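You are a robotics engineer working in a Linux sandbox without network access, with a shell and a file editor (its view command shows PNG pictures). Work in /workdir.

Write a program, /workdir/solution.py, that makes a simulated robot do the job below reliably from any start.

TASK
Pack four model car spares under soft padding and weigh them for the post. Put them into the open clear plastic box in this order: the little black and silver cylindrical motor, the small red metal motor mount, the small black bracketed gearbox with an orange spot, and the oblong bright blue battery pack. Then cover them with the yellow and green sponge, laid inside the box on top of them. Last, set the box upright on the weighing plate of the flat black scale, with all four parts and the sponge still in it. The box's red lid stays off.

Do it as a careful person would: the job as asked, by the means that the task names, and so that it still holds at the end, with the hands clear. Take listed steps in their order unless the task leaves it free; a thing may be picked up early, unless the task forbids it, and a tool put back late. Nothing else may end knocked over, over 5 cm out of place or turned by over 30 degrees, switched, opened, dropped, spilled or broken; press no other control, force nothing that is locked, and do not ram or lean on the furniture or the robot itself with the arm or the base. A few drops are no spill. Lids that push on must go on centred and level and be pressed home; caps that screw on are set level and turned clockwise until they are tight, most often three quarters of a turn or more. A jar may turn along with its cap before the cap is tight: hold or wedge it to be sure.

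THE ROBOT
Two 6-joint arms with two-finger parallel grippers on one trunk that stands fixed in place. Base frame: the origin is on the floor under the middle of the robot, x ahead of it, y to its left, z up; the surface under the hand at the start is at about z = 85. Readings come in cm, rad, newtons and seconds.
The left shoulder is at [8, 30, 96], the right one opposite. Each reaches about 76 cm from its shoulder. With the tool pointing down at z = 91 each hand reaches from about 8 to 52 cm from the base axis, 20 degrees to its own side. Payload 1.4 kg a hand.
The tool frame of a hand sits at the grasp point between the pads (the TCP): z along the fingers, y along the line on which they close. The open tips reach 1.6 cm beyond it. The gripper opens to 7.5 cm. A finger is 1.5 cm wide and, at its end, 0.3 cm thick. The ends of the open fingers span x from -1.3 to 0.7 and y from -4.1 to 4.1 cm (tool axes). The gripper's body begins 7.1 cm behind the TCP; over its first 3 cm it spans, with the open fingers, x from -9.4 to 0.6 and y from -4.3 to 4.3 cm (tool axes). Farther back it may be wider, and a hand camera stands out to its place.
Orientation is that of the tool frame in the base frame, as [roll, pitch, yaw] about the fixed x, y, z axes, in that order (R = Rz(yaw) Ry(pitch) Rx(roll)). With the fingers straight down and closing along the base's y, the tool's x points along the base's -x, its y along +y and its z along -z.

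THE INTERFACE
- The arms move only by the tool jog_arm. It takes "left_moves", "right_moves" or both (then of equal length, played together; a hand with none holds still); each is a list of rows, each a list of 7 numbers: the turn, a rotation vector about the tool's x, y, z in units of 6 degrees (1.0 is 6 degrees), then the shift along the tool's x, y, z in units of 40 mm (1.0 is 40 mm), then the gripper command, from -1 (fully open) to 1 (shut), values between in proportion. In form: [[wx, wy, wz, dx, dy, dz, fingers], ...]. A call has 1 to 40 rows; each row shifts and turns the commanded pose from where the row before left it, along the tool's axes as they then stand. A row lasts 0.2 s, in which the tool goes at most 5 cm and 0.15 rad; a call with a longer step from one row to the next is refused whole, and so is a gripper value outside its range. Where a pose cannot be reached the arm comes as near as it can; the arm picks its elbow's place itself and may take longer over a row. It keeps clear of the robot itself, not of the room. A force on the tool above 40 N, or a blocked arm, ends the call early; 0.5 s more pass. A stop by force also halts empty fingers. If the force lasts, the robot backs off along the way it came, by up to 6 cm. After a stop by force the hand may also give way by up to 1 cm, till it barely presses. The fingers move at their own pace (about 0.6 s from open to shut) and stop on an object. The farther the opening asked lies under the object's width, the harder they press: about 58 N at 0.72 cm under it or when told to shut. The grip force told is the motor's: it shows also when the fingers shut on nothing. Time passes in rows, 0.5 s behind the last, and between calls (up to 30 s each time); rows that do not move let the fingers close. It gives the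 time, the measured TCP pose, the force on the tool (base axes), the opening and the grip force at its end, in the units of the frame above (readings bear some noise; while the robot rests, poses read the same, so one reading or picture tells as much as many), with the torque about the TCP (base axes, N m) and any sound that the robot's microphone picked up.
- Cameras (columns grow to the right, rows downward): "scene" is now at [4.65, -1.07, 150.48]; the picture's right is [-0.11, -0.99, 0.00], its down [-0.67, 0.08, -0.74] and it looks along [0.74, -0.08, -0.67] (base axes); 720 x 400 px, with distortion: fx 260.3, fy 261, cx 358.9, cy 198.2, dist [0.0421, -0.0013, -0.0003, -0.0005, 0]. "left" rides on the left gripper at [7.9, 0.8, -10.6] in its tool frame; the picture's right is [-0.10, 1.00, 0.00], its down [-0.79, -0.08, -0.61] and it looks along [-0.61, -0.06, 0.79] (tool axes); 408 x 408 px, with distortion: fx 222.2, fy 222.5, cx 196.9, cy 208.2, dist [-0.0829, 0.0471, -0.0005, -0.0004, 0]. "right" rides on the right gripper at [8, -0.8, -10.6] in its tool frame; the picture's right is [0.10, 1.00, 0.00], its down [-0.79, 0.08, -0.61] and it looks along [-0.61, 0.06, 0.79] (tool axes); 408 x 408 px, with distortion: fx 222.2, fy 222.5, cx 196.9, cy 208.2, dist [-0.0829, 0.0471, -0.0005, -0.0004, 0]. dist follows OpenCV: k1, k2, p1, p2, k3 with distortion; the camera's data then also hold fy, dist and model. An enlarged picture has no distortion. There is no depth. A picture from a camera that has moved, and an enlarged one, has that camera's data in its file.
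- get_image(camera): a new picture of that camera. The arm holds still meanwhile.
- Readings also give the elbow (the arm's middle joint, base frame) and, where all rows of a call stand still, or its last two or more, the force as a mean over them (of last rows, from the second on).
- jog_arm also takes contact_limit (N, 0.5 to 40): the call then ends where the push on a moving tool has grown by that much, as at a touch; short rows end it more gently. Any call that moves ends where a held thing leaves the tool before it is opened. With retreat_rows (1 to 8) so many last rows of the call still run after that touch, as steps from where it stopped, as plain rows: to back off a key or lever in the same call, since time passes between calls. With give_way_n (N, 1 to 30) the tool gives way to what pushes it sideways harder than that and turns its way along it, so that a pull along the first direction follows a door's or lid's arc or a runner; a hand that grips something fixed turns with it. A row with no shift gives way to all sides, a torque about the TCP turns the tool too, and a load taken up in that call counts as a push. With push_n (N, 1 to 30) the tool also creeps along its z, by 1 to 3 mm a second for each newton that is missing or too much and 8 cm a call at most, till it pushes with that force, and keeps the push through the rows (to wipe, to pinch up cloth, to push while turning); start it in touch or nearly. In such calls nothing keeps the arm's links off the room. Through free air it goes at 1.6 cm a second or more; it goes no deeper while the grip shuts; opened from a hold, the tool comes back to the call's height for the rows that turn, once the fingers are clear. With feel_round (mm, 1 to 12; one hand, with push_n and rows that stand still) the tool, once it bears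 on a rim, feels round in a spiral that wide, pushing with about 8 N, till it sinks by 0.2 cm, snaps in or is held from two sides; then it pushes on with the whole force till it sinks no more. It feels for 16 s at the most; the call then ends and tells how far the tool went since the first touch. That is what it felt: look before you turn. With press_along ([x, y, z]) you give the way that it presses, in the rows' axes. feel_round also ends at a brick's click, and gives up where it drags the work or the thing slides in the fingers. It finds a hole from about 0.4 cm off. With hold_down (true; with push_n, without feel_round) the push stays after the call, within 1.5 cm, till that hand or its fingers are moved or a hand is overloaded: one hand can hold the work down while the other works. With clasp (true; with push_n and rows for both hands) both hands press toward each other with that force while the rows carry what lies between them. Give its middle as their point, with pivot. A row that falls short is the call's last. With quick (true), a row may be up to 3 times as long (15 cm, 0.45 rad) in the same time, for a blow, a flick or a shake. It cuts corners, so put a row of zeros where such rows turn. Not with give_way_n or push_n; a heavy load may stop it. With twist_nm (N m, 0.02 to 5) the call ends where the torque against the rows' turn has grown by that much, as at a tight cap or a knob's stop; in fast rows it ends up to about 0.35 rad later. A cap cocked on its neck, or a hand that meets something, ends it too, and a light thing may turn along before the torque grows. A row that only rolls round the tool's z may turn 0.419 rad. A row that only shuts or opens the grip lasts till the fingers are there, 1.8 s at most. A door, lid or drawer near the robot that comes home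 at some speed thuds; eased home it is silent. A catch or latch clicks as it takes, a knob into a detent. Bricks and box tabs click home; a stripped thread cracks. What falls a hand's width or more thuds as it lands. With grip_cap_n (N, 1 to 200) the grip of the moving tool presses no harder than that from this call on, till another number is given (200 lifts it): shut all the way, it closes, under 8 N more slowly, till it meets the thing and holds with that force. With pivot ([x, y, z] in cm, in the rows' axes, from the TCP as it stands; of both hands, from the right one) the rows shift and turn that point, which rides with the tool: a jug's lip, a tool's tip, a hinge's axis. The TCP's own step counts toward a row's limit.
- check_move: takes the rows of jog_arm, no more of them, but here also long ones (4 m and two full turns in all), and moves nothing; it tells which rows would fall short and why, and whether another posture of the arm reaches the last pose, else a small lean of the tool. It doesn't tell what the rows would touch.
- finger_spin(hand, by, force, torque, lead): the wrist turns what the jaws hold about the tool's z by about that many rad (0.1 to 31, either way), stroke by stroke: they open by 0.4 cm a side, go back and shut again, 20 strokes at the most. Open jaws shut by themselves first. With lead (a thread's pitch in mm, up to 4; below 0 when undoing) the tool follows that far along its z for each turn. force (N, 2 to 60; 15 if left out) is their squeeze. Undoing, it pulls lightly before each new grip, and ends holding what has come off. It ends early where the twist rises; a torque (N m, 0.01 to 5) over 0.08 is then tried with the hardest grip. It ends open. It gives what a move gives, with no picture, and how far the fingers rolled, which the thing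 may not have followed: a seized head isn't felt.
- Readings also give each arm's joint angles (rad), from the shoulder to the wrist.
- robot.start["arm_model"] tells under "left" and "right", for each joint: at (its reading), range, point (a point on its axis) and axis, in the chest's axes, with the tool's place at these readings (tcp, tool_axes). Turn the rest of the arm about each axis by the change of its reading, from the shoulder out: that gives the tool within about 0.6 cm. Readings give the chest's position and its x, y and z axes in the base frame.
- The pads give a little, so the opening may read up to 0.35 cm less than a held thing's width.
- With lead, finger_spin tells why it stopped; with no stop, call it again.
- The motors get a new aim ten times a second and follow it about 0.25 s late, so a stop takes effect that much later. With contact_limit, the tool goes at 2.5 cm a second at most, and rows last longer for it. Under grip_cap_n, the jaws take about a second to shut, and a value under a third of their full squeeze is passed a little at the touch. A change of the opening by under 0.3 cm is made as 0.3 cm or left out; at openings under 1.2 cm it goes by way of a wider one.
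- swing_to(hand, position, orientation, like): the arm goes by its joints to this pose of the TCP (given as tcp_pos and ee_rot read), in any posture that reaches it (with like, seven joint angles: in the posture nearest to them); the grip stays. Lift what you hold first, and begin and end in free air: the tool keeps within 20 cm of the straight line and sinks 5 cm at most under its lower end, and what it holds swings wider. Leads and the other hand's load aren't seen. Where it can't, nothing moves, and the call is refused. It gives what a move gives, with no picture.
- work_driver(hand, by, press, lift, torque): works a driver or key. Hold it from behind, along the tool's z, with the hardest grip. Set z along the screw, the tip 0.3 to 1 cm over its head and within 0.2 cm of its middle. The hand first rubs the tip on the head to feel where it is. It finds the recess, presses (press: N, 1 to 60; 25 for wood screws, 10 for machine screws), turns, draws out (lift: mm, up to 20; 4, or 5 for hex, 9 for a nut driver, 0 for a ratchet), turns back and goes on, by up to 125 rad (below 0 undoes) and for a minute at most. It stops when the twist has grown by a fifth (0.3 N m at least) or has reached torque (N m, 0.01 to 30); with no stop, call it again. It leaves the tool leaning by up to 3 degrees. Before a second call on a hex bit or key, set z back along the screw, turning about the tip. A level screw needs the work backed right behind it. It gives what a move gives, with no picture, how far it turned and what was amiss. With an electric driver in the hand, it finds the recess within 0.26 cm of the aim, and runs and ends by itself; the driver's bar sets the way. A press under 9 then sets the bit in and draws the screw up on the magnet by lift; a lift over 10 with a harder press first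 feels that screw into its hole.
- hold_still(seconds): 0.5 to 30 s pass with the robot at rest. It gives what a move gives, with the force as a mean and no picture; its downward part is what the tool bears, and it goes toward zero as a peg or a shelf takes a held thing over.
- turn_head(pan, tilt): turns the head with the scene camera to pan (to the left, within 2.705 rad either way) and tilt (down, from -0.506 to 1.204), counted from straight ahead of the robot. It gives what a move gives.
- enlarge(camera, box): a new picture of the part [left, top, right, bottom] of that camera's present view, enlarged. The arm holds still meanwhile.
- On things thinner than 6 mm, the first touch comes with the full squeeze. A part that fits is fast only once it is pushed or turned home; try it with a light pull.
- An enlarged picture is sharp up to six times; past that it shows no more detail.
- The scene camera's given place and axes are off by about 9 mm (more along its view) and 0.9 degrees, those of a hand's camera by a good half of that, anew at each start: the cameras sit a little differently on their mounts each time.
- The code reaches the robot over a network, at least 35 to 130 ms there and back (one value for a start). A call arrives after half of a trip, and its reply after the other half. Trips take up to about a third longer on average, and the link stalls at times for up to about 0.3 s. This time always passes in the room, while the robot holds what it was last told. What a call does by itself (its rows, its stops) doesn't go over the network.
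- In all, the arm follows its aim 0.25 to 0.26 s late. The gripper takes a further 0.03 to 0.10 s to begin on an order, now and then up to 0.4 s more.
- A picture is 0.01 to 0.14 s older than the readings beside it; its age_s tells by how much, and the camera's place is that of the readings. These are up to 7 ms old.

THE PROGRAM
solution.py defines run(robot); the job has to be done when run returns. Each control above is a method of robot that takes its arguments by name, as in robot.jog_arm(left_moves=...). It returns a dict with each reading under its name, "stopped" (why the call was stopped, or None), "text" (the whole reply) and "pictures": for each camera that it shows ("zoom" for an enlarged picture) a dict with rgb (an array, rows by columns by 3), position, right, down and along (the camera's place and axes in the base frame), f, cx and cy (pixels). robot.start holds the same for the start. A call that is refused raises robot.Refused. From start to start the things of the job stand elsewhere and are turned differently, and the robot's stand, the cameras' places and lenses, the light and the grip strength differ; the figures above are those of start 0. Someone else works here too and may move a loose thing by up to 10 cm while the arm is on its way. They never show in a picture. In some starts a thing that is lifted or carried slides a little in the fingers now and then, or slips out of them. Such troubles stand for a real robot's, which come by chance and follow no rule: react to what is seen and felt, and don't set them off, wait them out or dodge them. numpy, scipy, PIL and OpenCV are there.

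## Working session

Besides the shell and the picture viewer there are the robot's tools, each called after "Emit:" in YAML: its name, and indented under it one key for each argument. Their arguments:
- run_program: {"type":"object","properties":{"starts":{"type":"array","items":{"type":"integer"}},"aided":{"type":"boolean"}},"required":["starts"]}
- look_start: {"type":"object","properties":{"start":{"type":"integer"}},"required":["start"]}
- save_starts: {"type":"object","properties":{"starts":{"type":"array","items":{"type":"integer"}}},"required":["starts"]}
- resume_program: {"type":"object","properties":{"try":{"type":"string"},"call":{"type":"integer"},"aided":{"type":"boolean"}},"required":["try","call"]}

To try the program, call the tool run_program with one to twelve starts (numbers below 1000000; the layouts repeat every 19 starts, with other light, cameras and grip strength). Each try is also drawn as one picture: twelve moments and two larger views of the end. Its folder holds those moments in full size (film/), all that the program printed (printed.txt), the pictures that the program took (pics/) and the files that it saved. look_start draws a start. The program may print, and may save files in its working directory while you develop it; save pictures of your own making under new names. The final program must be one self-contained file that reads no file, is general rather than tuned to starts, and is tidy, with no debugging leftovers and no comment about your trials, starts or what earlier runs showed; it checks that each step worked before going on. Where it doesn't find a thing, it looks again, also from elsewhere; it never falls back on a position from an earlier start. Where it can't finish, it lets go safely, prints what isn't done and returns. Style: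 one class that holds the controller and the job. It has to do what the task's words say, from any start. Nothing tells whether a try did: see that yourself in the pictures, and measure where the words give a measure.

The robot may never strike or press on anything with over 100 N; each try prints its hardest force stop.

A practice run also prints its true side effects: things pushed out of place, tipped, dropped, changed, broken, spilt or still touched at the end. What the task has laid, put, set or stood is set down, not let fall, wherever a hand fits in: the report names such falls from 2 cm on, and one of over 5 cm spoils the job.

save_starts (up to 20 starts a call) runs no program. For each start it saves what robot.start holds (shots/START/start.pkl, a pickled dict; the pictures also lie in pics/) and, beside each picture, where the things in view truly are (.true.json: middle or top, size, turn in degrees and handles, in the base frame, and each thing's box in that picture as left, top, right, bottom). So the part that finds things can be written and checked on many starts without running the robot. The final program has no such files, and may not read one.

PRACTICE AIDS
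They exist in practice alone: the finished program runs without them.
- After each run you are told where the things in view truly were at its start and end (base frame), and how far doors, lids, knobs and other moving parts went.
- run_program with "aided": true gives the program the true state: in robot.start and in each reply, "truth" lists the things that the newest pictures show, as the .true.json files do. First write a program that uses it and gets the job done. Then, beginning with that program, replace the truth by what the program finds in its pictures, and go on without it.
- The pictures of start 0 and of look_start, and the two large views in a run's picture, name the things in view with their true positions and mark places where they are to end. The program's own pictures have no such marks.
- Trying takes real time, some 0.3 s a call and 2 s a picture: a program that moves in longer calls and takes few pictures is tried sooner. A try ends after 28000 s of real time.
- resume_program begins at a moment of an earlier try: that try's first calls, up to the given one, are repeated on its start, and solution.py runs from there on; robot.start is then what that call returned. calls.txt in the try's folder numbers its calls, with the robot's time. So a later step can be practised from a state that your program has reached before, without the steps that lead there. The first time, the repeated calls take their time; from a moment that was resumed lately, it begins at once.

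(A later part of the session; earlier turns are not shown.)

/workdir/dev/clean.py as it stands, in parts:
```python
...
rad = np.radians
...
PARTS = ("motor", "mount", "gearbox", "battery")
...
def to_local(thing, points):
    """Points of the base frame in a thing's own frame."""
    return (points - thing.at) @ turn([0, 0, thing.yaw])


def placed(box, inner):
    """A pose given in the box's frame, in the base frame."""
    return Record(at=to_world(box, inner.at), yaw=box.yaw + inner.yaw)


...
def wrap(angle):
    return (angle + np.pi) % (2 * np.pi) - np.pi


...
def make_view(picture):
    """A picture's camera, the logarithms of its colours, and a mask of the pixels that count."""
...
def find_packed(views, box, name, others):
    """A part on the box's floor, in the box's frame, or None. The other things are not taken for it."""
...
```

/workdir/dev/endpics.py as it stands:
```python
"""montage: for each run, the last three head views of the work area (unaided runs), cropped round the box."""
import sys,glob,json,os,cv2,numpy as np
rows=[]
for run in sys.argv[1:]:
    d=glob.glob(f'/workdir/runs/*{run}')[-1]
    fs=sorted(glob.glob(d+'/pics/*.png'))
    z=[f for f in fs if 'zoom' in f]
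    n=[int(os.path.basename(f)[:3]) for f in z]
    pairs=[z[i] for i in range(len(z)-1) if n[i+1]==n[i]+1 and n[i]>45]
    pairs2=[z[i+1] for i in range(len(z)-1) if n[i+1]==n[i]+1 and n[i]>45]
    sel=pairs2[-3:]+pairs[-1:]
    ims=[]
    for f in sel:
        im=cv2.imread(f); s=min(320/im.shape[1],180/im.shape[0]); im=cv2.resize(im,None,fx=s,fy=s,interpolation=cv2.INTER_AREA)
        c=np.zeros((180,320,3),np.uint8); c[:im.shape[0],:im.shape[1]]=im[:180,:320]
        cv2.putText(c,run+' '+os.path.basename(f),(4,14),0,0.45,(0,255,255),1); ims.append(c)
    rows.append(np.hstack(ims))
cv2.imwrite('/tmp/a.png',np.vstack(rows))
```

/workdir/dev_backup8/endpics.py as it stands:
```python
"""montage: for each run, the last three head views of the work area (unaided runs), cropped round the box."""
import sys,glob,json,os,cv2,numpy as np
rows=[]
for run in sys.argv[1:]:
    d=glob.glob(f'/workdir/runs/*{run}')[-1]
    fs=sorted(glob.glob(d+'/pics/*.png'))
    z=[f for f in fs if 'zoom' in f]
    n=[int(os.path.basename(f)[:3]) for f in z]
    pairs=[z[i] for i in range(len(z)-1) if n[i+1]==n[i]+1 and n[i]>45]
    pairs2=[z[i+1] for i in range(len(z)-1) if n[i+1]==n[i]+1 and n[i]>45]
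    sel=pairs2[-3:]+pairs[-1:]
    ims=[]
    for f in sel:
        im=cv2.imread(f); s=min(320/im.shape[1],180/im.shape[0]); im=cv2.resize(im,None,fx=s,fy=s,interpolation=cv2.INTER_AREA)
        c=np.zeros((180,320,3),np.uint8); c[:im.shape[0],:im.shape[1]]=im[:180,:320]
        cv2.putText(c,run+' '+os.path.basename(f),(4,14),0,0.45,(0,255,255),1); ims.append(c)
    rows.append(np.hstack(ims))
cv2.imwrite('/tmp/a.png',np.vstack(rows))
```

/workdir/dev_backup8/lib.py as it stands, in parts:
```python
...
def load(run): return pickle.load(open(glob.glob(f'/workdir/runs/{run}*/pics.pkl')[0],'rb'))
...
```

Emit:
run_program:
  starts: [269,272,276,280,283,292,318,337]
  aided: true

```text
start 269: the program ran to its end; ended at 365 s after 200 calls; force stops 0; side effects: none; picture: runs/035_start269/film.png
truly, at the start (base frame, cm): brushless motor middle [43.4, 23.5, 85.8], turned 148.0 degrees; food box middle [45.0, -5.0, 88.0], turned -90.0 degrees; motor mount middle [39.1, 6.9, 85.5], turned -172.0 degrees; small bracketed gearbox middle [60.9, 10.2, 85.6], turned -84.0 degrees; small battery pack middle [48.4, 21.4, 85.5], turned 104.0 degrees; sponge middle [50.9, -34.9, 86.6]; scale pan top [59.2, -5.0, 86.8], turned 90.0 degrees; scale middle [61.0, -5.0, 85.9], turned 90.0 degrees; scale tare button middle [69.6, 0.5, 86.9], slid to -0.0 (shut 0.0, open 0.2); front right wheel middle [73.1, -58.0, 96.6], turned to -0.0 degrees (shut 0.0, open 360.0); light kit lead middle [74.3, -58.5, 85.9], turned -90.0 degrees
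truly, at the end (base frame, cm): brushless motor middle [60.3, -1.4, 88.0], turned 99.0 degrees; food box middle [59.5, -4.6, 89.8], turned -90.0 degrees; motor mount middle [61.1, -2.9, 87.7], turned -90.0 degrees; small bracketed gearbox middle [58.6, -3.5, 87.8], turned -88.0 degrees; small battery pack middle [60.0, -6.6, 87.7], turned 157.0 degrees; sponge middle [59.6, -4.6, 90.1]; scale pan top [59.2, -5.0, 86.8], turned 90.0 degrees
truly, parts that move: scale tare button slides from 0 (shut) to 2 (open) mm: -0 at the start, -0 to -0 on the way, -0 at the end; front right wheel turns from 0 (shut) to 360 (open) degrees: -0 at the start, -0 to -0 on the way, -0 at the end; throttle stick turns from 0 (shut) to 25 (open) degrees: 0 at the start, 0 to 0 on the way, 0 at the end; radio power switch slides from 0 (shut) to 10 (open) mm: 0 at the start, 0 to 0 on the way, 0 at the end; front left wheel turns from 0 (shut) to 360 (open) degrees: -0 at the start, -0 to -0 on the way, -0 at the end; battery strap turns from 0 (shut) to 180 (open) degrees: 180 at the start, 180 to 180 on the way, 180 at the end; steering tie rod turns from 0 (shut) to 30 (open) degrees: -0 at the start, -0 to -0 on the way, -0 at the end; steering stick turns from 0 (shut) to 25 (open) degrees: -0 at the start, -0 to -0 on the way, -0 at the end

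start 272: the program ran to its end; ended at 344 s after 200 calls; force stops 0; side effects: none; picture: runs/035_start272/film.png
truly, at the start (base frame, cm): brushless motor middle [46.0, 7.6, 85.8], turned -134.0 degrees; food box middle [45.0, -5.0, 88.0], turned -90.0 degrees; motor mount middle [45.1, 16.7, 85.5], turned 132.0 degrees; small bracketed gearbox middle [56.1, 12.0, 85.6], turned -178.0 degrees; small battery pack middle [57.2, 21.6, 85.5], turned 117.0 degrees; sponge middle [49.4, -30.2, 86.6]; scale pan top [59.2, -5.0, 86.8], turned 90.0 degrees; scale middle [61.0, -5.0, 85.9], turned 90.0 degrees; scale tare button middle [69.6, 0.5, 86.9], slid to -0.0 (shut 0.0, open 0.2); front right wheel middle [73.1, -58.0, 96.6], turned to -0.0 degrees (shut 0.0, open 360.0); light kit lead middle [74.3, -58.5, 85.9], turned -90.0 degrees
truly, at the end (base frame, cm): brushless motor middle [59.9, -1.4, 88.0], turned -93.0 degrees; food box middle [59.6, -4.7, 89.8], turned -90.0 degrees; motor mount middle [61.3, -4.1, 87.7], turned 87.0 degrees; small bracketed gearbox middle [58.3, -3.9, 87.8], turned -169.0 degrees; small battery pack middle [59.2, -6.2, 87.7], turned 168.0 degrees; sponge middle [59.7, -4.5, 90.1]; scale pan top [59.2, -5.0, 86.8], turned 90.0 degrees
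truly, parts that move: scale tare button slides from 0 (shut) to 2 (open) mm: -0 at the start, -0 to -0 on the way, -0 at the end; front right wheel turns from 0 (shut) to 360 (open) degrees: -0 at the start, -0 to -0 on the way, -0 at the end; throttle stick turns from 0 (shut) to 25 (open) degrees: 0 at the start, 0 to 0 on the way, 0 at the end; radio power switch slides from 0 (shut) to 10 (open) mm: 0 at the start, 0 to 0 on the way, 0 at the end; battery strap turns from 0 (shut) to 180 (open) degrees: 180 at the start, 180 to 180 on the way, 180 at the end; front left wheel turns from 0 (shut) to 360 (open) degrees: -0 at the start, -0 to -0 on the way, -0 at the end; rear right wheel turns from 0 (shut) to 360 (open) degrees: -0 at the start, -0 to -0 on the way, -0 at the end; steering tie rod turns from 0 (shut) to 30 (open) degrees: -0 at the start, -0 to -0 on the way, -0 at the end

start 276: the program ran to its end; ended at 489 s after 258 calls; force stops 0; side effects: none; picture: runs/035_start276/film.png
truly, at the start (base frame, cm): brushless motor middle [39.8, 10.4, 85.8], turned 44.0 degrees; food box middle [51.7, -6.3, 88.0], turned -48.0 degrees; motor mount middle [59.8, 17.5, 85.5], turned 120.0 degrees; small bracketed gearbox middle [50.7, 7.8, 85.6], turned -45.0 degrees; small battery pack middle [51.6, 23.2, 85.5], turned 117.0 degrees; sponge middle [74.7, -18.0, 86.6]; scale pan top [66.6, 3.0, 86.8], turned 135.0 degrees; pickup body shell middle [69.6, 35.0, 88.8], turned -45.0 degrees; scale middle [67.9, 4.2, 85.9], turned 135.0 degrees
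truly, at the end (base frame, cm): brushless motor middle [64.3, 1.1, 88.0], turned 158.0 degrees; food box middle [66.5, 2.7, 89.8], turned 51.0 degrees; motor mount middle [64.7, 3.0, 87.7], turned 151.0 degrees; small battery pack middle [66.8, 5.0, 87.7], turned 164.0 degrees; sponge middle [66.6, 2.5, 90.1]; scale pan top [66.6, 3.0, 86.8], turned 135.0 degrees
truly, parts that move: scale tare button slides from 0 (shut) to 2 (open) mm: -0 at the start, -0 to -0 on the way, -0 at the end; throttle stick turns from 0 (shut) to 25 (open) degrees: 0 at the start, 0 to 0 on the way, 0 at the end; radio power switch slides from 0 (shut) to 10 (open) mm: 0 at the start, 0 to 0 on the way, 0 at the end; steering stick turns from 0 (shut) to 25 (open) degrees: -0 at the start, -0 to -0 on the way, -0 at the end; front right wheel turns from 0 (shut) to 360 (open) degrees: -0 at the start, -0 to -0 on the way, -0 at the end

start 280: the program ran to its end; ended at 624 s after 310 calls; force stops 0; side effects: none; picture: runs/035_start280/film.png
truly, at the start (base frame, cm): brushless motor middle [43.3, 12.7, 85.8], turned 22.0 degrees; food box middle [54.7, -9.1, 88.0], turned -53.0 degrees; motor mount middle [53.9, 22.7, 85.5], turned -35.0 degrees; small bracketed gearbox middle [47.1, 8.3, 85.6], turned 28.0 degrees; small battery pack middle [47.7, 16.3, 85.5], turned -166.0 degrees; sponge middle [76.7, -24.9, 86.6]; scale pan top [66.6, 3.0, 86.8], turned 135.0 degrees; pickup body shell middle [69.6, 35.0, 88.8], turned -45.0 degrees; scale middle [67.9, 4.2, 85.9], turned 135.0 degrees
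truly, at the end (base frame, cm): brushless motor middle [66.5, 5.7, 88.0], turned -88.0 degrees; food box middle [67.0, 2.7, 89.8], turned -85.0 degrees; small bracketed gearbox middle [65.2, 3.4, 87.8], turned 7.0 degrees; small battery pack middle [66.7, 1.0, 87.7], turned 109.0 degrees; sponge middle [67.1, 2.7, 90.2]; scale pan top [66.6, 3.0, 86.8], turned 135.0 degrees
truly, parts that move: scale tare button slides from 0 (shut) to 2 (open) mm: -0 at the start, -0 to -0 on the way, -0 at the end; throttle stick turns from 0 (shut) to 25 (open) degrees: 0 at the start, 0 to 0 on the way, 0 at the end; radio power switch slides from 0 (shut) to 10 (open) mm: 0 at the start, 0 to 0 on the way, 0 at the end; steering stick turns from 0 (shut) to 25 (open) degrees: -0 at the start, -0 to -0 on the way, -0 at the end; front right wheel turns from 0 (shut) to 360 (open) degrees: -0 at the start, -0 to -0 on the way, -0 at the end; steering tie rod turns from 0 (shut) to 30 (open) degrees: -0 at the start, -0 to -0 on the way, -0 at the end; left steering knuckle turns from 0 (shut) to 28 (open) degrees: 0 at the start, 0 to 0 on the way, 0 at the end; front left wheel turns from 0 (shut) to 360 (open) degrees: -0 at the start, -0 to -0 on the way, -0 at the end

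start 283: the program ran to its end; ended at 351 s after 206 calls; force stops 0; side effects: none; picture: runs/035_start283/film.png
truly, at the start (base frame, cm): brushless motor middle [46.4, 8.4, 85.8], turned -74.0 degrees; food box middle [43.5, -6.7, 88.0], turned 90.0 degrees; motor mount middle [53.2, 6.7, 85.5], turned 178.0 degrees; small bracketed gearbox middle [63.1, 12.4, 85.6], turned 101.0 degrees; small battery pack middle [41.9, 16.9, 85.5], turned -99.0 degrees; sponge middle [52.3, -27.2, 86.6]; scale pan top [59.2, -5.0, 86.8], turned 90.0 degrees; scale middle [61.0, -5.0, 85.9], turned 90.0 degrees; scale tare button middle [69.6, 0.5, 86.9], slid to -0.0 (shut 0.0, open 0.2); front right wheel middle [73.1, -58.0, 96.6], turned to -0.0 degrees (shut 0.0, open 360.0); light kit lead middle [74.3, -58.5, 85.9], turned -90.0 degrees
truly, at the end (base frame, cm): brushless motor middle [59.5, -1.4, 88.0], turned -90.0 degrees; food box middle [59.3, -4.7, 89.8], turned 91.0 degrees; motor mount middle [61.1, -4.7, 87.7], turned -89.0 degrees; small bracketed gearbox middle [58.2, -4.5, 87.8], turned 94.0 degrees; small battery pack middle [59.4, -8.1, 87.7], turned -14.0 degrees; sponge middle [59.4, -5.3, 90.1]; scale pan top [59.2, -5.0, 86.8], turned 90.0 degrees
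truly, parts that move: scale tare button slides from 0 (shut) to 2 (open) mm: -0 at the start, -0 to -0 on the way, -0 at the end; front right wheel turns from 0 (shut) to 360 (open) degrees: -0 at the start, -0 to -0 on the way, -0 at the end; throttle stick turns from 0 (shut) to 25 (open) degrees: 0 at the start, 0 to 0 on the way, 0 at the end; front left wheel turns from 0 (shut) to 360 (open) degrees: -0 at the start, -0 to -0 on the way, -0 at the end; battery strap turns from 0 (shut) to 180 (open) degrees: 180 at the start, 180 to 180 on the way, 180 at the end; steering tie rod turns from 0 (shut) to 30 (open) degrees: -0 at the start, -0 to -0 on the way, -0 at the end; left steering knuckle turns from 0 (shut) to 28 (open) degrees: 0 at the start, 0 to 0 on the way, 0 at the end; radio power switch slides from 0 (shut) to 10 (open) mm: 0 at the start, 0 to 0 on the way, 0 at the end

start 292: the program ran to its end; ended at 362 s after 207 calls; force stops 0; side effects: none; picture: runs/035_start292/film.png
truly, at the start (base frame, cm): brushless motor middle [39.0, 5.5, 85.8], turned 114.0 degrees; food box middle [42.2, -9.9, 88.0], turned -96.0 degrees; motor mount middle [52.6, 3.0, 85.5], turned 70.0 degrees; small bracketed gearbox middle [62.9, 2.8, 85.6], turned 93.0 degrees; small battery pack middle [43.7, 2.3, 85.5], turned -69.0 degrees; sponge middle [45.3, -25.7, 86.6]; scale pan top [59.2, -10.0, 86.8], turned 90.0 degrees; scale middle [61.0, -10.0, 85.9], turned 90.0 degrees
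truly, at the end (base frame, cm): brushless motor middle [59.9, -6.1, 88.0], turned 91.0 degrees; food box middle [59.0, -9.4, 89.8], turned -100.0 degrees; motor mount middle [61.3, -10.0, 87.7], turned 81.0 degrees; small bracketed gearbox middle [59.1, -9.3, 87.8], turned 82.0 degrees; small battery pack middle [58.9, -12.7, 87.7], turned -19.0 degrees; sponge middle [58.9, -9.7, 90.1]
truly, parts that move: scale tare button slides from 0 (shut) to 2 (open) mm: -0 at the start, -0 to -0 on the way, -0 at the end; throttle stick turns from 0 (shut) to 25 (open) degrees: 0 at the start, 0 to 0 on the way, 0 at the end; radio power switch slides from 0 (shut) to 10 (open) mm: 0 at the start, 0 to 0 on the way, 0 at the end; front right wheel turns from 0 (shut) to 360 (open) degrees: -0 at the start, -0 to -0 on the way, -0 at the end; steering stick turns from 0 (shut) to 25 (open) degrees: -0 at the start, -0 to -0 on the way, -0 at the end; battery strap turns from 0 (shut) to 180 (open) degrees: 180 at the start, 180 to 180 on the way, 180 at the end

start 318: the program ran to its end; ended at 538 s after 267 calls; force stops 0; side effects: none; picture: runs/035_start318/film.png
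truly, at the start (base frame, cm): brushless motor middle [43.3, 12.7, 85.8], turned 22.0 degrees; food box middle [54.7, -9.1, 88.0], turned -53.0 degrees; motor mount middle [53.9, 22.7, 85.5], turned -35.0 degrees; small bracketed gearbox middle [47.1, 8.3, 85.6], turned 28.0 degrees; small battery pack middle [47.7, 16.3, 85.5], turned -166.0 degrees; sponge middle [76.7, -24.9, 86.6]; scale pan top [66.6, 3.0, 86.8], turned 135.0 degrees; pickup body shell middle [69.6, 35.0, 88.8], turned -45.0 degrees; scale tare button middle [70.1, 14.2, 86.9], slid to -0.0 (shut 0.0, open 0.2); scale middle [67.9, 4.2, 85.9], turned 135.0 degrees
truly, at the end (base frame, cm): brushless motor middle [64.3, 4.8, 88.0], turned 42.0 degrees; food box middle [67.0, 3.3, 89.8], turned -36.0 degrees; motor mount middle [66.8, 4.7, 87.7], turned -120.0 degrees; small bracketed gearbox middle [64.7, 2.5, 87.8], turned -41.0 degrees; small battery pack middle [67.7, 1.0, 87.7], turned 140.0 degrees; sponge middle [67.6, 3.1, 90.0]
truly, parts that move: scale tare button slides from 0 (shut) to 2 (open) mm: -0 at the start, -0 to -0 on the way, -0 at the end; throttle stick turns from 0 (shut) to 25 (open) degrees: 0 at the start, 0 to 0 on the way, 0 at the end; radio power switch slides from 0 (shut) to 10 (open) mm: 0 at the start, 0 to 0 on the way, 0 at the end; steering stick turns from 0 (shut) to 25 (open) degrees: -0 at the start, -0 to -0 on the way, -0 at the end; front right wheel turns from 0 (shut) to 360 (open) degrees: -0 at the start, -0 to -0 on the way, -0 at the end; steering tie rod turns from 0 (shut) to 30 (open) degrees: -0 at the start, -0 to -0 on the way, -0 at the end; left steering knuckle turns from 0 (shut) to 28 (open) degrees: 0 at the start, 0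 to 0 on the way, 0 at the end

start 337: the program ran to its end; ended at 539 s after 282 calls; force stops 0; side effects: none; picture: runs/035_start337/film.png
truly, at the start (base frame, cm): brushless motor middle [43.3, 12.7, 85.8], turned 22.0 degrees; food box middle [54.7, -9.1, 88.0], turned -53.0 degrees; motor mount middle [53.9, 22.7, 85.5], turned -35.0 degrees; small bracketed gearbox middle [47.1, 8.3, 85.6], turned 28.0 degrees; small battery pack middle [47.7, 16.3, 85.5], turned -166.0 degrees; sponge middle [76.7, -24.9, 86.6]; scale pan top [66.6, 3.0, 86.8], turned 135.0 degrees; pickup body shell middle [69.6, 35.0, 88.8], turned -45.0 degrees; scale tare button middle [70.1, 14.2, 86.9], slid to -0.0 (shut 0.0, open 0.2); scale middle [67.9, 4.2, 85.9], turned 135.0 degrees
truly, at the end (base frame, cm): brushless motor middle [64.2, 4.1, 88.0], turned 58.0 degrees; food box middle [67.0, 2.9, 89.8], turned -28.0 degrees; motor mount middle [66.8, 4.9, 87.7], turned -133.0 degrees; small bracketed gearbox middle [65.3, 1.4, 87.8], turned 89.0 degrees; small battery pack middle [68.4, 1.7, 87.7], turned 131.0 degrees; sponge middle [67.4, 2.8, 90.1]
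truly, parts that move: scale tare button slides from 0 (shut) to 2 (open) mm: -0 at the start, -0 to -0 on the way, -0 at the end; throttle stick turns from 0 (shut) to 25 (open) degrees: 0 at the start, 0 to 0 on the way, 0 at the end; radio power switch slides from 0 (shut) to 10 (open) mm: 0 at the start, 0 to 0 on the way, 0 at the end; front right wheel turns from 0 (shut) to 360 (open) degrees: -0 at the start, -0 to -0 on the way, -0 at the end; steering tie rod turns from 0 (shut) to 30 (open) degrees: -0 at the start, -0 to -0 on the way, -0 at the end; left steering knuckle turns from 0 (shut) to 28 (open) degrees: 0 at the start, 0 to 0 on the way, 0 at the end; steering stick turns from 0 (shut) to 25 (open) degrees: -0 at the start, -0 to -0 on the way, -0 at the end; front left wheel turns from 0 (shut) to 360 (open) degrees: -0 at the start, -0 to -0 on the way, -0 at the end
```

```bash
cd /workdir/dev; python3 cover.py 035 | sed 's/np.float64//g'; python3 sumry.py 035; for s in 269 283 292 280; do echo == $s; grep -B3 -A8 close_up ../runs/035_start$s/dev.log | cut -c1-170; done; python3 endpics.py 035_start269 035_start272 035_start276 035_start280 035_start318 035_start337
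```

```text
035_start269 100% 100% 100% 100% len 7.8 mid -0.2 z [(86.2), (85.9), (86.0), (85.9)] 88.3
035_start272 100% 100% 100% 100% len 7.0 mid -0.4 z [(86.2), (85.9), (86.0), (85.9)] 88.3
035_start276 100% 100% 100% 100% len 7.8 mid -0.5 z [(86.2), (85.9), (86.0), (85.9)] 88.4
035_start280 100% 100% 100% 100% len 7.5 mid -0.1 z [(86.2), (85.9), (86.0), (85.9)] 88.4
035_start283  98% 100% 100% 100% len 8.8 mid -0.1 z [(86.2), (85.9), (86.0), (85.9)] 88.3
035_start292 100%  81% 100% 100% len 8.8 mid -0.1 z [(86.2), (85.9), (86.0), (85.9)] 88.3
035_start318  88% 100% 100% 100% len 8.7 mid -1.1 z [(86.2), (85.9), (86.0), (85.9)] 88.3
035_start337  95% 100%  73% 100% len 8.9 mid -0.9 z [(86.2), (85.9), (86.0), (85.9)] 88.3
min share: mean 0.92 worst 0.73, under 0.9: 3 of 8
035_start269 363.7 gea:fp0@199 bat:fp0@254 w4.72 (0.10,0.40 y-6 s0.91) (0.10,0.50 y-6 s0.89) 
035_start272 342.8 w4.90 (-0.00,0.40 y-2 s0.92) (0.01,0.70 y4 s0.88) 
035_start276 487.8 gea:fetch@152 gea:reg0@191 gea:reg0@191 spo:drag@333 w4.61 (-0.18,-0.41 y2 s0.93) box:reg0@454 box:reg0@454 box:descF@473 (-0.12,-0.48 y2 s0.91) 
035_start280 623.1 mot:fetch@48 mot:stop@147 mot:PUTNONE@147 bat:fp0@369 spo:drag@369 spo:fetch@402 spo:reg0@431 spo:reg0@431 spo:reg0@433 spo:reg0@433 spo:descF@439 spo:PICKFAIL@443 spo:fetch@451 spo:reg0@479 spo:reg0@479 spo:reg0@482 spo:reg0@482 w0.66 w4.78 (0.09,0.30 y-2 s0.96) (0.19,0.78 y4 s0.86) 
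035_start283 350.1 w4.74 (0.60,0.50 y2 s0.92) (0.72,0.58 y2 s0.89) 
035_start292 361.1 w4.74 (0.36,0.44 y2 s0.90) (0.42,0.57 y6 s0.87) 
035_start318 537.2 mot:fetch@44 gea:stop@243 gea:PICKFAIL@247 gea:reg0@288 gea:reg0@288 spo:drag@367 w4.49 (0.67,0.27 y-4 s0.84) box:descF@521 (0.80,0.43 y-2 s0.80) 
035_start337 538.3 mot:fetch@44 bat:fp0@331 spo:drag@331 spo:fetch@363 w0.63 w4.83 (0.53,0.34 y-2 s0.90) box:reg0@504 box:reg0@504 (0.45,0.23 y-2 s0.90) 
== 269
 235.8   move l [44.87 -8.16 89.15 | -21 28 -5] err [-0.14  0.07 -0.31] [ 0.  -0.4  0.3] w2.23 F [-8.  8. -2.] 
 236.9   move l [45.21 -8.37 87.75 | -21 28 -5] err [-0.11  0.07 -0.01] [-0.  -0.4  0.2] w2.23 F [-3.  2.  0.] 
 236.9 descend -> True
 236.9     close_up [45.21 -8.37 87.75 | -21 28 -5] -> [45.23 -7.09 87.85 | -21 28 -5] 0.0s
 238.3   move l [45.23 -7.09 87.85 | -21 28 -5] err [ 0.13 -0.91 -0.21] [ 0.2  0.7 -1. ] w2.23 F [ 4. -6.  2.] 
 239.5   move l [45.23 -7.09 87.85 | -21 28 -5] err [ 0.23  0.05 -0.22] [ 0.3  0.4 -0.5] w2.23 F [ 3. -5.  0.] 
 240.2   move l [45.23 -7.09 87.85 | -21 28 -5] err [ 0.02  0.21 -0.25] [-0.2 -0.1  0.4] w2.23 F [-4.  3. -0.] 
 240.2 RELEASE left [45.23 -7.09 87.85 | -21 28 -5]
 242.1   fingers 2.9 {} -> w2.92 grip 0.1 pose [45.29 -6.80 87.63 | -21 28 -5] F [-1.  0.  0.] 
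 243.3   move l [45.49 -6.99 89.64 | -21 30 -6] err [-0.35  0.66 -0.91] [-0.8 -2.1  1.5] w2.92 F [ 0. -1. -1.] 
 245.1   move l [43.45 -5.97 95.25 | -21 28 -5] err [ 0.28  0.29 -0.01] [-0.2  0.3  0.4] w2.92 F [ 3. -2. -1.] 
 246.9   fingers 7.5 {} -> w7.50 grip 0.1 pose [43.65 -5.73 95.27 | -21 28 -5] F [ 0. -0. -2.] 
== 283
 229.1   move l [43.46 -10.57 87.65 | -10 25 -6] err [ 0.01 -0.13  0.5 ] [ 0.2  0.1 -0.3] w2.21 F [-6.  8.  0.] 
 229.9   move l [43.46 -10.57 87.65 | -10 25 -6] err [ 0.06 -0.1  -0.03] [ 0.1  0.2 -0.2] w2.21 F [ 0. -2.  1.] 
 229.9 descend -> True
 229.9     close_up [43.46 -10.57 87.65 | -10 25 -6] -> [43.47 -9.28 87.75 | -10 25 -6] 0.0s
 231.3   move l [43.47 -9.28 87.75 | -10 25 -6] err [ 0.16 -0.95 -0.21] [ 0.6  0.9 -1.5] w2.21 F [ 5. -6.  1.] 
 232.4   move l [43.47 -9.28 87.75 | -10 25 -6] err [ 0.08 -0.14 -0.25] [ 0.2  0.2 -0.3] w2.21 F [-0. -0. -1.] 
 232.4 RELEASE left [43.47 -9.28 87.75 | -10 25 -6]
 234.0   fingers 2.9 {} -> w2.90 grip 0.0 pose [43.52 -9.20 87.50 | -11 25 -6] F [-1. -0.  0.] 
 235.2   move l [43.71 -9.40 89.51 | -10 27 -7] err [-0.5   0.9  -1.36] [-0.7 -2.6  2.6] w2.90 F [-3.  3. -3.] 
 237.0   move l [41.69 -8.50 95.15 | -10 25 -6] err [ 0.41  0.22 -0.04] [ 0.   0.6 -0.1] w2.90 F [ 4. -4. -1.] 
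 238.7   fingers 7.5 {} -> w7.48 grip 0.1 pose [42.06 -8.27 95.32 | -11 26 -6] F [-0. -0. -1.] 
 238.7 release -> None
== 292
 242.8   move l [41.76 -13.23 88.90 | -6 30 -12] err [0.   0.07 0.18] [-0.4  0.   0.2] w2.19 F [-2.  1.  1.] 
 244.3   move l [42.15 -13.44 87.50 | -6 30 -12] err [-0.02 -0.01  0.02] [-0.4  0.   0.3] w2.19 F [-4.  4.  1.] 
 244.3 descend -> True
 244.3     close_up [42.15 -13.44 87.50 | -6 30 -12] -> [42.31 -11.91 87.60 | -6 30 -12] 0.0s
 245.8   move l [42.31 -11.91 87.60 | -6 30 -12] err [ 0.13 -1.03 -0.05] [ 0.9  0.7 -2.2] w2.19 F [ 4. -8.  2.] 
 247.2   move l [42.31 -11.91 87.60 | -6 30 -12] err [ 0.25 -0.37 -0.08] [ 0.4  0.5 -1.1] w2.19 F [ 2. -5.  0.] 
 248.3   move l [42.31 -11.91 87.60 | -6 30 -12] err [ 0.19  0.19 -0.08] [0.  0.  0.1] w2.19 F [ 3. -4.  1.] 
 248.3 RELEASE left [42.31 -11.91 87.60 | -6 30 -12]
 250.0   fingers 2.9 {} -> w2.89 grip 0.1 pose [42.52 -11.60 87.57 | -6 30 -11] F [ 1. -3. -0.] 
 251.2   move l [42.70 -11.80 89.57 | -5 32 -13] err [-0.74  1.14 -1.56] [-1.6 -2.5  3.7] w2.91 F [ 0. -1. -2.] 
 253.1   move l [40.25 -10.78 95.00 | -6 30 -12] err [ 0.43  0.19 -0.05] [0.  0.1 0.3] w2.91 F [-4.  5. -3.] 
 254.9   fingers 7.5 {} -> w7.46 grip 0.1 pose [40.72 -10.59 95.03 | -6 30 -11] F [ 0.  0. -2.] 
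== 280
 350.5   move l [54.65 -4.98 87.88 | -21 36 -12] err [ 0.42 -0.28  0.28] [ 0.2  1.3 -0.3] w2.24 F [ 6. -4.  4.] 
 351.4   move l [54.65 -4.98 87.88 | -21 36 -12] err [ 0.37 -0.29  0.23] [ 0.1  1.5 -0.2] w2.24 F [-5.  4.  1.] 
 351.4 descend -> True
 351.4     close_up [54.65 -4.98 87.88 | -21 36 -12] -> [52.99 -3.54 87.98 | -21 36 -12] 0.0s
 353.4   move l [52.99 -3.54 87.98 | -21 36 -12] err [ 0.7  -0.48  0.14] [ 0.4  1.9 -0.4] w2.24 F [ 9. -6.  3.] 
 354.6   move l [52.99 -3.54 87.98 | -21 36 -12] err [ 0.19 -0.18  0.11] [ 0.2  0.6 -0.1] w2.24 F [ 4. -3.  3.] 
 354.6 RELEASE left [52.99 -3.54 87.98 | -21 36 -12]
 356.2   fingers 2.9 {} -> w2.92 grip 0.0 pose [52.25 -3.16 87.57 | -21 34 -12] F [0. 0. 0.] 
 357.5   move l [52.47 -3.31 89.57 | -21 36 -12] err [-0.56  0.31 -1.85] [-0.5 -2.8  0.8] w2.92 F [-0. -1. -1.] 
 358.7   move l [52.11 -3.15 89.72 | -21 35 -12] err [-0.15  0.23 -0.02] [-0.1 -0.6  0.1] w2.92 F [ 7. -4. -2.] 
 360.5   move l [50.93 -1.75 95.38 | -21 36 -12] err [-0.03 -0.16 -0.09] [ 0.1  0.  -0.2] w2.92 F [-2. -0. -2.] 
 362.3   fingers 7.5 {} -> w7.50 grip 0.1 pose [50.90 -1.92 95.34 | -21 36 -12] F [ 2. -1. -1.] 
```

View /tmp/a.png

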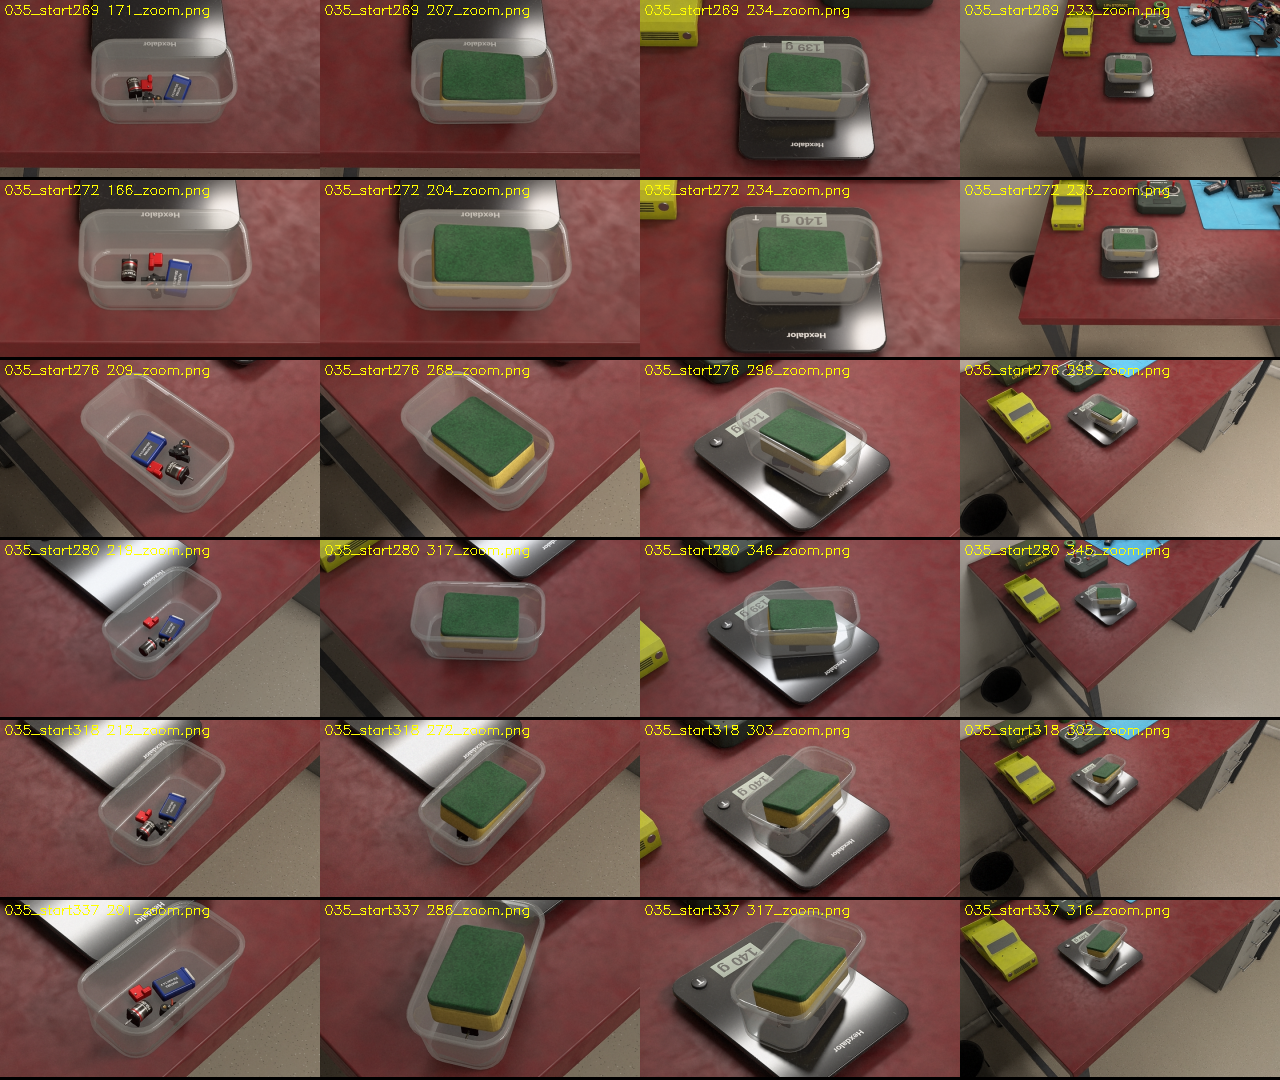

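```bash
cd /workdir/dev; for s in 269 272 276 280 283 292 318 337; do echo == $s; awk '/TRANSFER battery/{f=1} /TRANSFER sponge/{if(f==1)f=2} f==1 && /truth|bias/' ../runs/035_start$s/dev.log | grep -o 'bat(.*box([^)]*)' | sed 's/spo([^)]*)//' | tail -2; done; for s in 318 337; do echo == $s;  awk '/TRANSFER battery/{f=1} /TRANSFER box/{if(f==1)f=2} f==1' ../runs/035_start$s/dev.log | grep -E 'find_packed|plan_transfer|aim_at_box ->|find_cover|refit|truth|RELEASE' | cut -c1-230 | tail -22; done
```

```text
== 269
bat(44.00,-5.40,96.70 y177)  box(45.00,-5.10,88.00 y-90)
bat(45.80,-7.00,85.90 y158)  box(45.20,-5.00,88.00 y-89)
== 272
bat(43.90,-5.80,97.30 y179)  box(45.00,-5.00,88.00 y-90)
bat(44.70,-6.60,85.90 y168)  box(45.00,-5.00,88.00 y-90)
== 276
bat(41.10,12.10,97.30 y154)  box(42.50,11.20,88.00 y51)
bat(43.30,12.70,85.90 y152)  box(42.50,11.20,88.00 y51)
== 280
bat(50.50,7.20,97.10 y155)  box(52.10,-3.00,88.00 y-42)
bat(53.00,-4.50,85.90 y152)  box(52.10,-3.10,88.00 y-42)
== 283
bat(43.40,-6.10,96.50 y-5)  box(43.50,-6.70,88.00 y89)
bat(43.70,-9.00,85.90 y-15)  box(43.60,-5.70,88.00 y90)
== 292
bat(43.10,-6.50,97.10 y-9)  box(42.40,-10.20,88.00 y-97)
bat(42.90,-11.80,85.90 y-16)  box(42.70,-8.50,88.00 y-96)
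== 318
bat(48.80,6.80,97.70 y164)  box(51.60,-2.80,88.00 y-40)
bat(52.50,-4.10,85.90 y155)  box(51.50,-2.70,88.00 y-40)
== 337
bat(47.60,1.90,96.60 y94)  box(51.80,-2.90,88.00 y-44)
bat(52.90,-4.40,85.90 y120)  box(51.60,-3.20,88.00 y-44)
== 318
 310.6     plan_transfer battery -> <cost 2.4 [47.37 15.75 86.81 | 375 25 0] left>
 323.3     refit battery OK
 339.1     refit box OK
 342.4 aim_at_box -> [54.33 -4.87 87.56 | -18 33 -12]
 353.2 RELEASE left [52.36 -3.33 87.66 | -18 33 -12]
        truth mot(49.00,-0.70,86.20 y53) mou(51.50,-0.50,85.90 y-120) gea(49.40,-3.20,86.00 y-44) bat(52.50,-4.10,85.90 y155) spo(76.70,-24.90,86.60 y0) box(51.50,-2.70,88.00 y-40) sca(67.90,4.20,85.90 y135)
 367.1     find_packed battery -> (3.35,0.08,0.4 y203 s0.46) 0.1s
 367.1     find_packed motor -> (-2.95,-0.08,0.4 y87 s0.44) 0.1s
 367.1     find_packed mount -> (-1.25,1.80,0.4 y-78 s0.85) 0.1s
 367.1     find_packed gearbox -> (-1.28,-1.00,0.4 y203 s0.57) 0.1s
 367.1     plan_transfer sponge -> None
 376.7     refit sponge OK
        truth mot(49.00,-0.70,86.20 y53) mou(51.50,-0.50,85.90 y-120) gea(49.40,-3.20,86.00 y-44) bat(52.50,-4.10,85.90 y155) spo(64.70,-16.40,86.60 y0) box(51.50,-2.70,88.00 y-40) sca(67.90,4.20,85.90 y135)
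 399.2     plan_transfer sponge -> <cost 7.0 [64.79 -17.01 88.01 | 418 50 0] right>
 429.0     refit sponge OK
 447.1     refit box OK
 453.5 aim_at_box -> [51.69 -2.70 91.34 | -38 45 5]
 461.0 RELEASE right [51.69 -2.70 91.34 | -38 45 5]
        truth mot(49.00,-0.80,86.20 y53) mou(51.40,-0.50,85.90 y-120) gea(49.40,-3.20,86.00 y-44) bat(52.50,-4.10,85.90 y155) spo(51.90,-2.90,88.30 y0) box(51.50,-2.70,88.00 y-39) sca(67.90,4.20,85.90 y135)
 492.9     find_cover -> (0.67,0.27,1.8 y-4 s0.84) 0.1s
== 337
 303.8     refit box OK
 307.4 aim_at_box -> [54.81 -5.29 87.73 | 297 33 12]
 317.6 RELEASE left [52.99 -3.57 87.83 | 297 33 12]
        truth mot(49.40,-1.10,86.20 y47) mou(52.00,-1.10,85.90 y-145) gea(49.60,-4.10,86.00 y77) bat(52.90,-4.40,85.90 y120) spo(76.70,-24.90,86.60 y0) box(51.60,-3.20,88.00 y-44) sca(67.90,4.20,85.90 y135)
 331.4     find_packed battery -> (2.73,-0.34,0.4 y58 s0.40) 0.1s
 331.4     find_packed motor -> (-2.83,0.07,0.4 y88 s0.59) 0.1s
 331.4     find_packed mount -> (-0.83,1.97,0.4 y-99 s0.83) 0.1s
 331.4     find_packed gearbox -> None 0.1s
 331.4     plan_transfer sponge -> None
 341.5     refit sponge OK
        truth mot(49.40,-1.10,86.20 y47) mou(52.00,-1.10,85.90 y-145) gea(49.60,-4.10,86.00 y77) bat(52.90,-4.40,85.90 y120) spo(65.00,-16.10,86.60 y0) box(51.60,-3.20,88.00 y-44) sca(67.90,4.20,85.90 y135)
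 363.9     plan_transfer sponge -> None
 394.9     refit box OK
 414.7 RELEASE right [38.49 7.33 90.17 | 79 25 -5]
        truth mot(43.40,7.20,86.20 y77) mou(45.70,8.50,85.90 y-115) gea(45.20,4.70,86.00 y108) bat(48.20,6.10,85.90 y151) spo(65.00,-16.10,86.60 y0) box(46.40,6.50,88.00 y-13) sca(67.90,4.20,85.90 y135)
 427.8     plan_transfer sponge -> <cost 7.1 [64.80 -16.79 88.03 | 424 50 -6] right>
 434.9     refit sponge OK
 455.8     refit box OK
 462.2 aim_at_box -> [45.76 6.57 90.98 | -13 50 -2]
 467.0 RELEASE right [45.76 6.57 90.98 | -13 50 -2]
        truth mot(43.40,7.40,86.20 y77) mou(45.70,8.70,85.90 y-115) gea(45.20,4.90,86.00 y104) bat(48.20,6.20,85.90 y150) spo(46.80,6.90,88.30 y0) box(46.40,6.70,88.00 y-14) sca(67.90,4.20,85.90 y135)
 492.6     find_cover -> (0.53,0.34,1.8 y-2 s0.90) 0.1s
```

```bash
cd /workdir/dev; grep -n "^def fit_solid" -A 26 p2_find.py; cat > t40.py <<'E'
import pickle,glob,sys,numpy as np
import clean as C
from clean import *
NAMES={'motor': 'brushless motor', 'mount': 'motor mount', 'gearbox': 'small bracketed gearbox', 'battery': 'small battery pack','box':'food box'}
rows=[]
for f in sorted(sum([glob.glob(f'/workdir/runs/{p}*/pics.pkl') for p in sys.argv[1:]],[])):
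    for i,p in enumerate(pickle.load(open(f,'rb'))):
        if p['tag']!='zoom36' or p['step'] not in PARTS: continue
        v=make_view(p['picture']); v.eye,v.axes=p['eye'],p['axes']
        box=p['things']['box']
        if 'battery' in p['packed']: continue
        others={k:placed(box,p['packed'][k]) if k in p['packed'] else p['things'][k] for k in PARTS[:3] if k in {**p['packed'],**p['things']}}
        T=p['truth']; tb=Record(at=np.array(T['food box']['centre'],float),yaw=rad(T['food box']['yaw']))
        if abs(wrap(tb.yaw-box.yaw))>2: tb.yaw+=np.pi
        t=to_local(tb,np.array(T[NAMES['battery']]['centre'],float))
        inside=abs(t[0])<7 and abs(t[1])<4
        r=[find_packed([v],box,'battery',o) for o in (others,{k:o for k,o in others.items() if k=='motor'},{})]
        if inside:
            print(f.split('/')[3],i,' | '.join('None' if x is None else '%5.2f %5.2f s%.2f'%(*(x.at-t)[:2],x.score) for x in r))
        elif any(r): print('FALSE',f.split('/')[3],i,p['step'],[x and round(x.score,2) for x in r])
        else: rows.append(0)
print('true negatives',len(rows))
E
python3 t40.py 035 032 026 025 2>&1 | tail -60
```

```text
73:def fit_solid(view, name, mask, visible, near, span, yaws):
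74-    """Fits a thing's silhouette to a mask."""
75-    def stencil(pose):
76-        inside = silhouette(view, name, pose)
77-        return contrast_stencil(inside, grown(inside, (0.4 if name in PARTS else 1.0) * view.per_cm) & ~inside)
78-    return fit_stencil(view, 2.0 * mask - 1, visible, stencil, near, span, yaws, 0.6)
79-
80-
81-def within_rim(view, box, inset, tip=(0, 0)):
82-    """The pixels that lie within the box's rim by at least this much. The box may be tipped about its x and y."""
83-    length, width, height = SHAPES["box"].size
84-    ring = outline(length / 2 - inset, width / 2 - inset, RIM_CORNER - inset) @ turn([*tip, 0]).T[:2]
85-    return paint(view, [to_world(box, ring + (height - 0.1) * UP)])
86-
87-
88-def fit_box(views, near, span, yaws, tip=(0, 0)):
89-    """Fits the box by its rim, which is a milky ring. Its round ends count more: straight edges are common."""
90-    per_cm, least_share = (8, 0.7) if span > 3 else (14, 0.25)
91-    view = stitch(views, near[:2] - span - 11, near[:2] + span + 11, per_cm, near[2] + SHAPES["box"].size[2] - 0.1)
92-    fine, wide = (blur(view.logs[..., 1:].min(-1), sigma * per_cm, view.seen) for sigma in (0.08, 0.5))
93-
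94-    def stencil(pose):
95-        rings = [within_rim(view, pose, inset, tip) for inset in (-0.55, -0.15, 0.05, RIM_WIDTH, 0.65, 0.95)]
96-        rim, flanks = rings[2] & ~rings[3], rings[0] & ~rings[1] | rings[4] & ~rings[5]
97-        weight = 2.2 - 1.2 * paint(view, [to_world(pose, prism(5.5, 6.0, 0) + 6.0 * UP)])
98-        return contrast_stencil(weight * rim, weight * flanks)
99-    return fit_stencil(view, np.clip((fine - wide) / 0.04, -1, 1), view.seen, stencil, near, span, yaws, least_share)
025_start266 27  0.03 -0.05 s0.71 |  0.03 -0.05 s0.71 |  0.03 -0.05 s0.71
025_start267 26 -0.06  0.11 s0.87 | -0.06  0.11 s0.87 | -0.06  0.11 s0.87
025_start268 26 -0.01  0.38 s0.72 | -0.01  0.38 s0.72 | -0.01  0.38 s0.72
025_start269 29  0.09  0.40 s0.77 |  0.09  0.40 s0.77 |  0.09  0.40 s0.77
025_start270 26  0.16  0.42 s0.81 |  0.16  0.42 s0.81 |  0.16  0.42 s0.81
025_start271 26  0.22  0.75 s0.73 |  0.22  0.75 s0.73 |  0.22  0.75 s0.73
025_start272 26  0.26  0.56 s0.74 |  0.26  0.56 s0.74 |  0.26  0.56 s0.74
025_start273 30  0.05  0.34 s0.75 |  0.05  0.34 s0.75 |  0.05  0.34 s0.75
025_start276 26  0.22  0.07 s0.92 |  0.22  0.07 s0.92 |  0.22  0.07 s0.92
025_start280 36  0.27  0.12 s0.90 |  0.22  0.17 s0.92 |  0.22  0.17 s0.92
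026_start274 26  0.09  0.48 s0.85 |  0.09  0.48 s0.85 |  0.09  0.48 s0.85
026_start275 30  0.29  0.67 s0.76 |  0.29  0.67 s0.76 |  0.29  0.67 s0.76
026_start277 30  0.08  0.13 s0.81 |  0.08  0.13 s0.81 |  0.08  0.13 s0.81
026_start278 29  0.18  0.41 s0.81 |  0.18  0.41 s0.81 |  0.18  0.41 s0.81
026_start279 26  0.16  0.38 s0.77 |  0.16  0.38 s0.77 |  0.16  0.38 s0.77
026_start281 26  0.03  0.25 s0.81 |  0.03  0.25 s0.81 |  0.03  0.25 s0.81
026_start282 26  0.04  0.22 s0.73 |  0.04  0.22 s0.73 |  0.04  0.22 s0.73
026_start283 26  0.05  0.34 s0.80 |  0.05  0.34 s0.80 |  0.05  0.34 s0.80
026_start284 29  0.12  0.50 s0.78 |  0.12  0.50 s0.78 |  0.12  0.50 s0.78
026_start299 30  0.20  0.00 s0.92 |  0.20  0.00 s0.92 |  0.20  0.00 s0.92
032_start285 27  0.06  0.29 s0.78 |  0.06  0.29 s0.78 |  0.06  0.29 s0.78
032_start286 27 -0.12  0.01 s0.87 | -0.12  0.01 s0.87 | -0.12  0.01 s0.87
032_start288 26  0.09  0.66 s0.82 |  0.09  0.66 s0.82 |  0.09  0.66 s0.82
032_start290 26  0.11  0.37 s0.73 |  0.11  0.37 s0.73 |  0.11  0.37 s0.73
032_start292 27  0.08  0.05 s0.89 |  0.08  0.05 s0.89 |  0.08  0.05 s0.89
032_start294 26  0.25  0.74 s0.77 |  0.25  0.74 s0.77 |  0.25  0.74 s0.77
032_start295 31 -0.02 -0.24 s0.92 | -0.02 -0.24 s0.92 | -0.02 -0.24 s0.92
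032_start301 26  0.21  0.01 s0.83 |  0.21  0.01 s0.83 |  0.21  0.01 s0.83
032_start303 26  0.08  0.14 s0.79 |  0.08  0.14 s0.79 |  0.08  0.14 s0.79
032_start314 31  0.12 -0.17 s0.92 |  0.03 -0.16 s0.92 |  0.03 -0.16 s0.92
032_start318 32  0.35 -0.02 s0.91 |  0.35 -0.02 s0.91 |  0.35 -0.02 s0.91
032_start337 31  0.15  0.15 s0.90 |  0.02  0.20 s0.91 |  0.02  0.20 s0.91
035_start269 26  0.18  0.56 s0.77 |  0.05  0.25 s0.84 |  0.05  0.25 s0.84
035_start272 26  0.28  0.17 s0.62 |  0.03  0.30 s0.78 |  0.03  0.30 s0.78
035_start276 31  0.17 -0.12 s0.57 |  0.09 -0.11 s0.93 |  0.09 -0.11 s0.93
035_start280 34  0.42  0.21 s0.73 |  0.28  0.17 s0.86 |  0.28  0.17 s0.86
035_start283 27  0.14  0.59 s0.77 |  0.14  0.59 s0.77 |  0.14  0.59 s0.77
035_start292 27  0.01  0.05 s0.79 |  0.01  0.05 s0.79 |  0.01  0.05 s0.79
035_start318 33  1.68  0.51 s0.46 |  0.26  0.19 s0.90 |  0.26  0.19 s0.90
035_start337 30  0.96 -0.38 s0.40 |  0.36  0.17 s0.92 |  0.36  0.17 s0.92
true negatives 120
```

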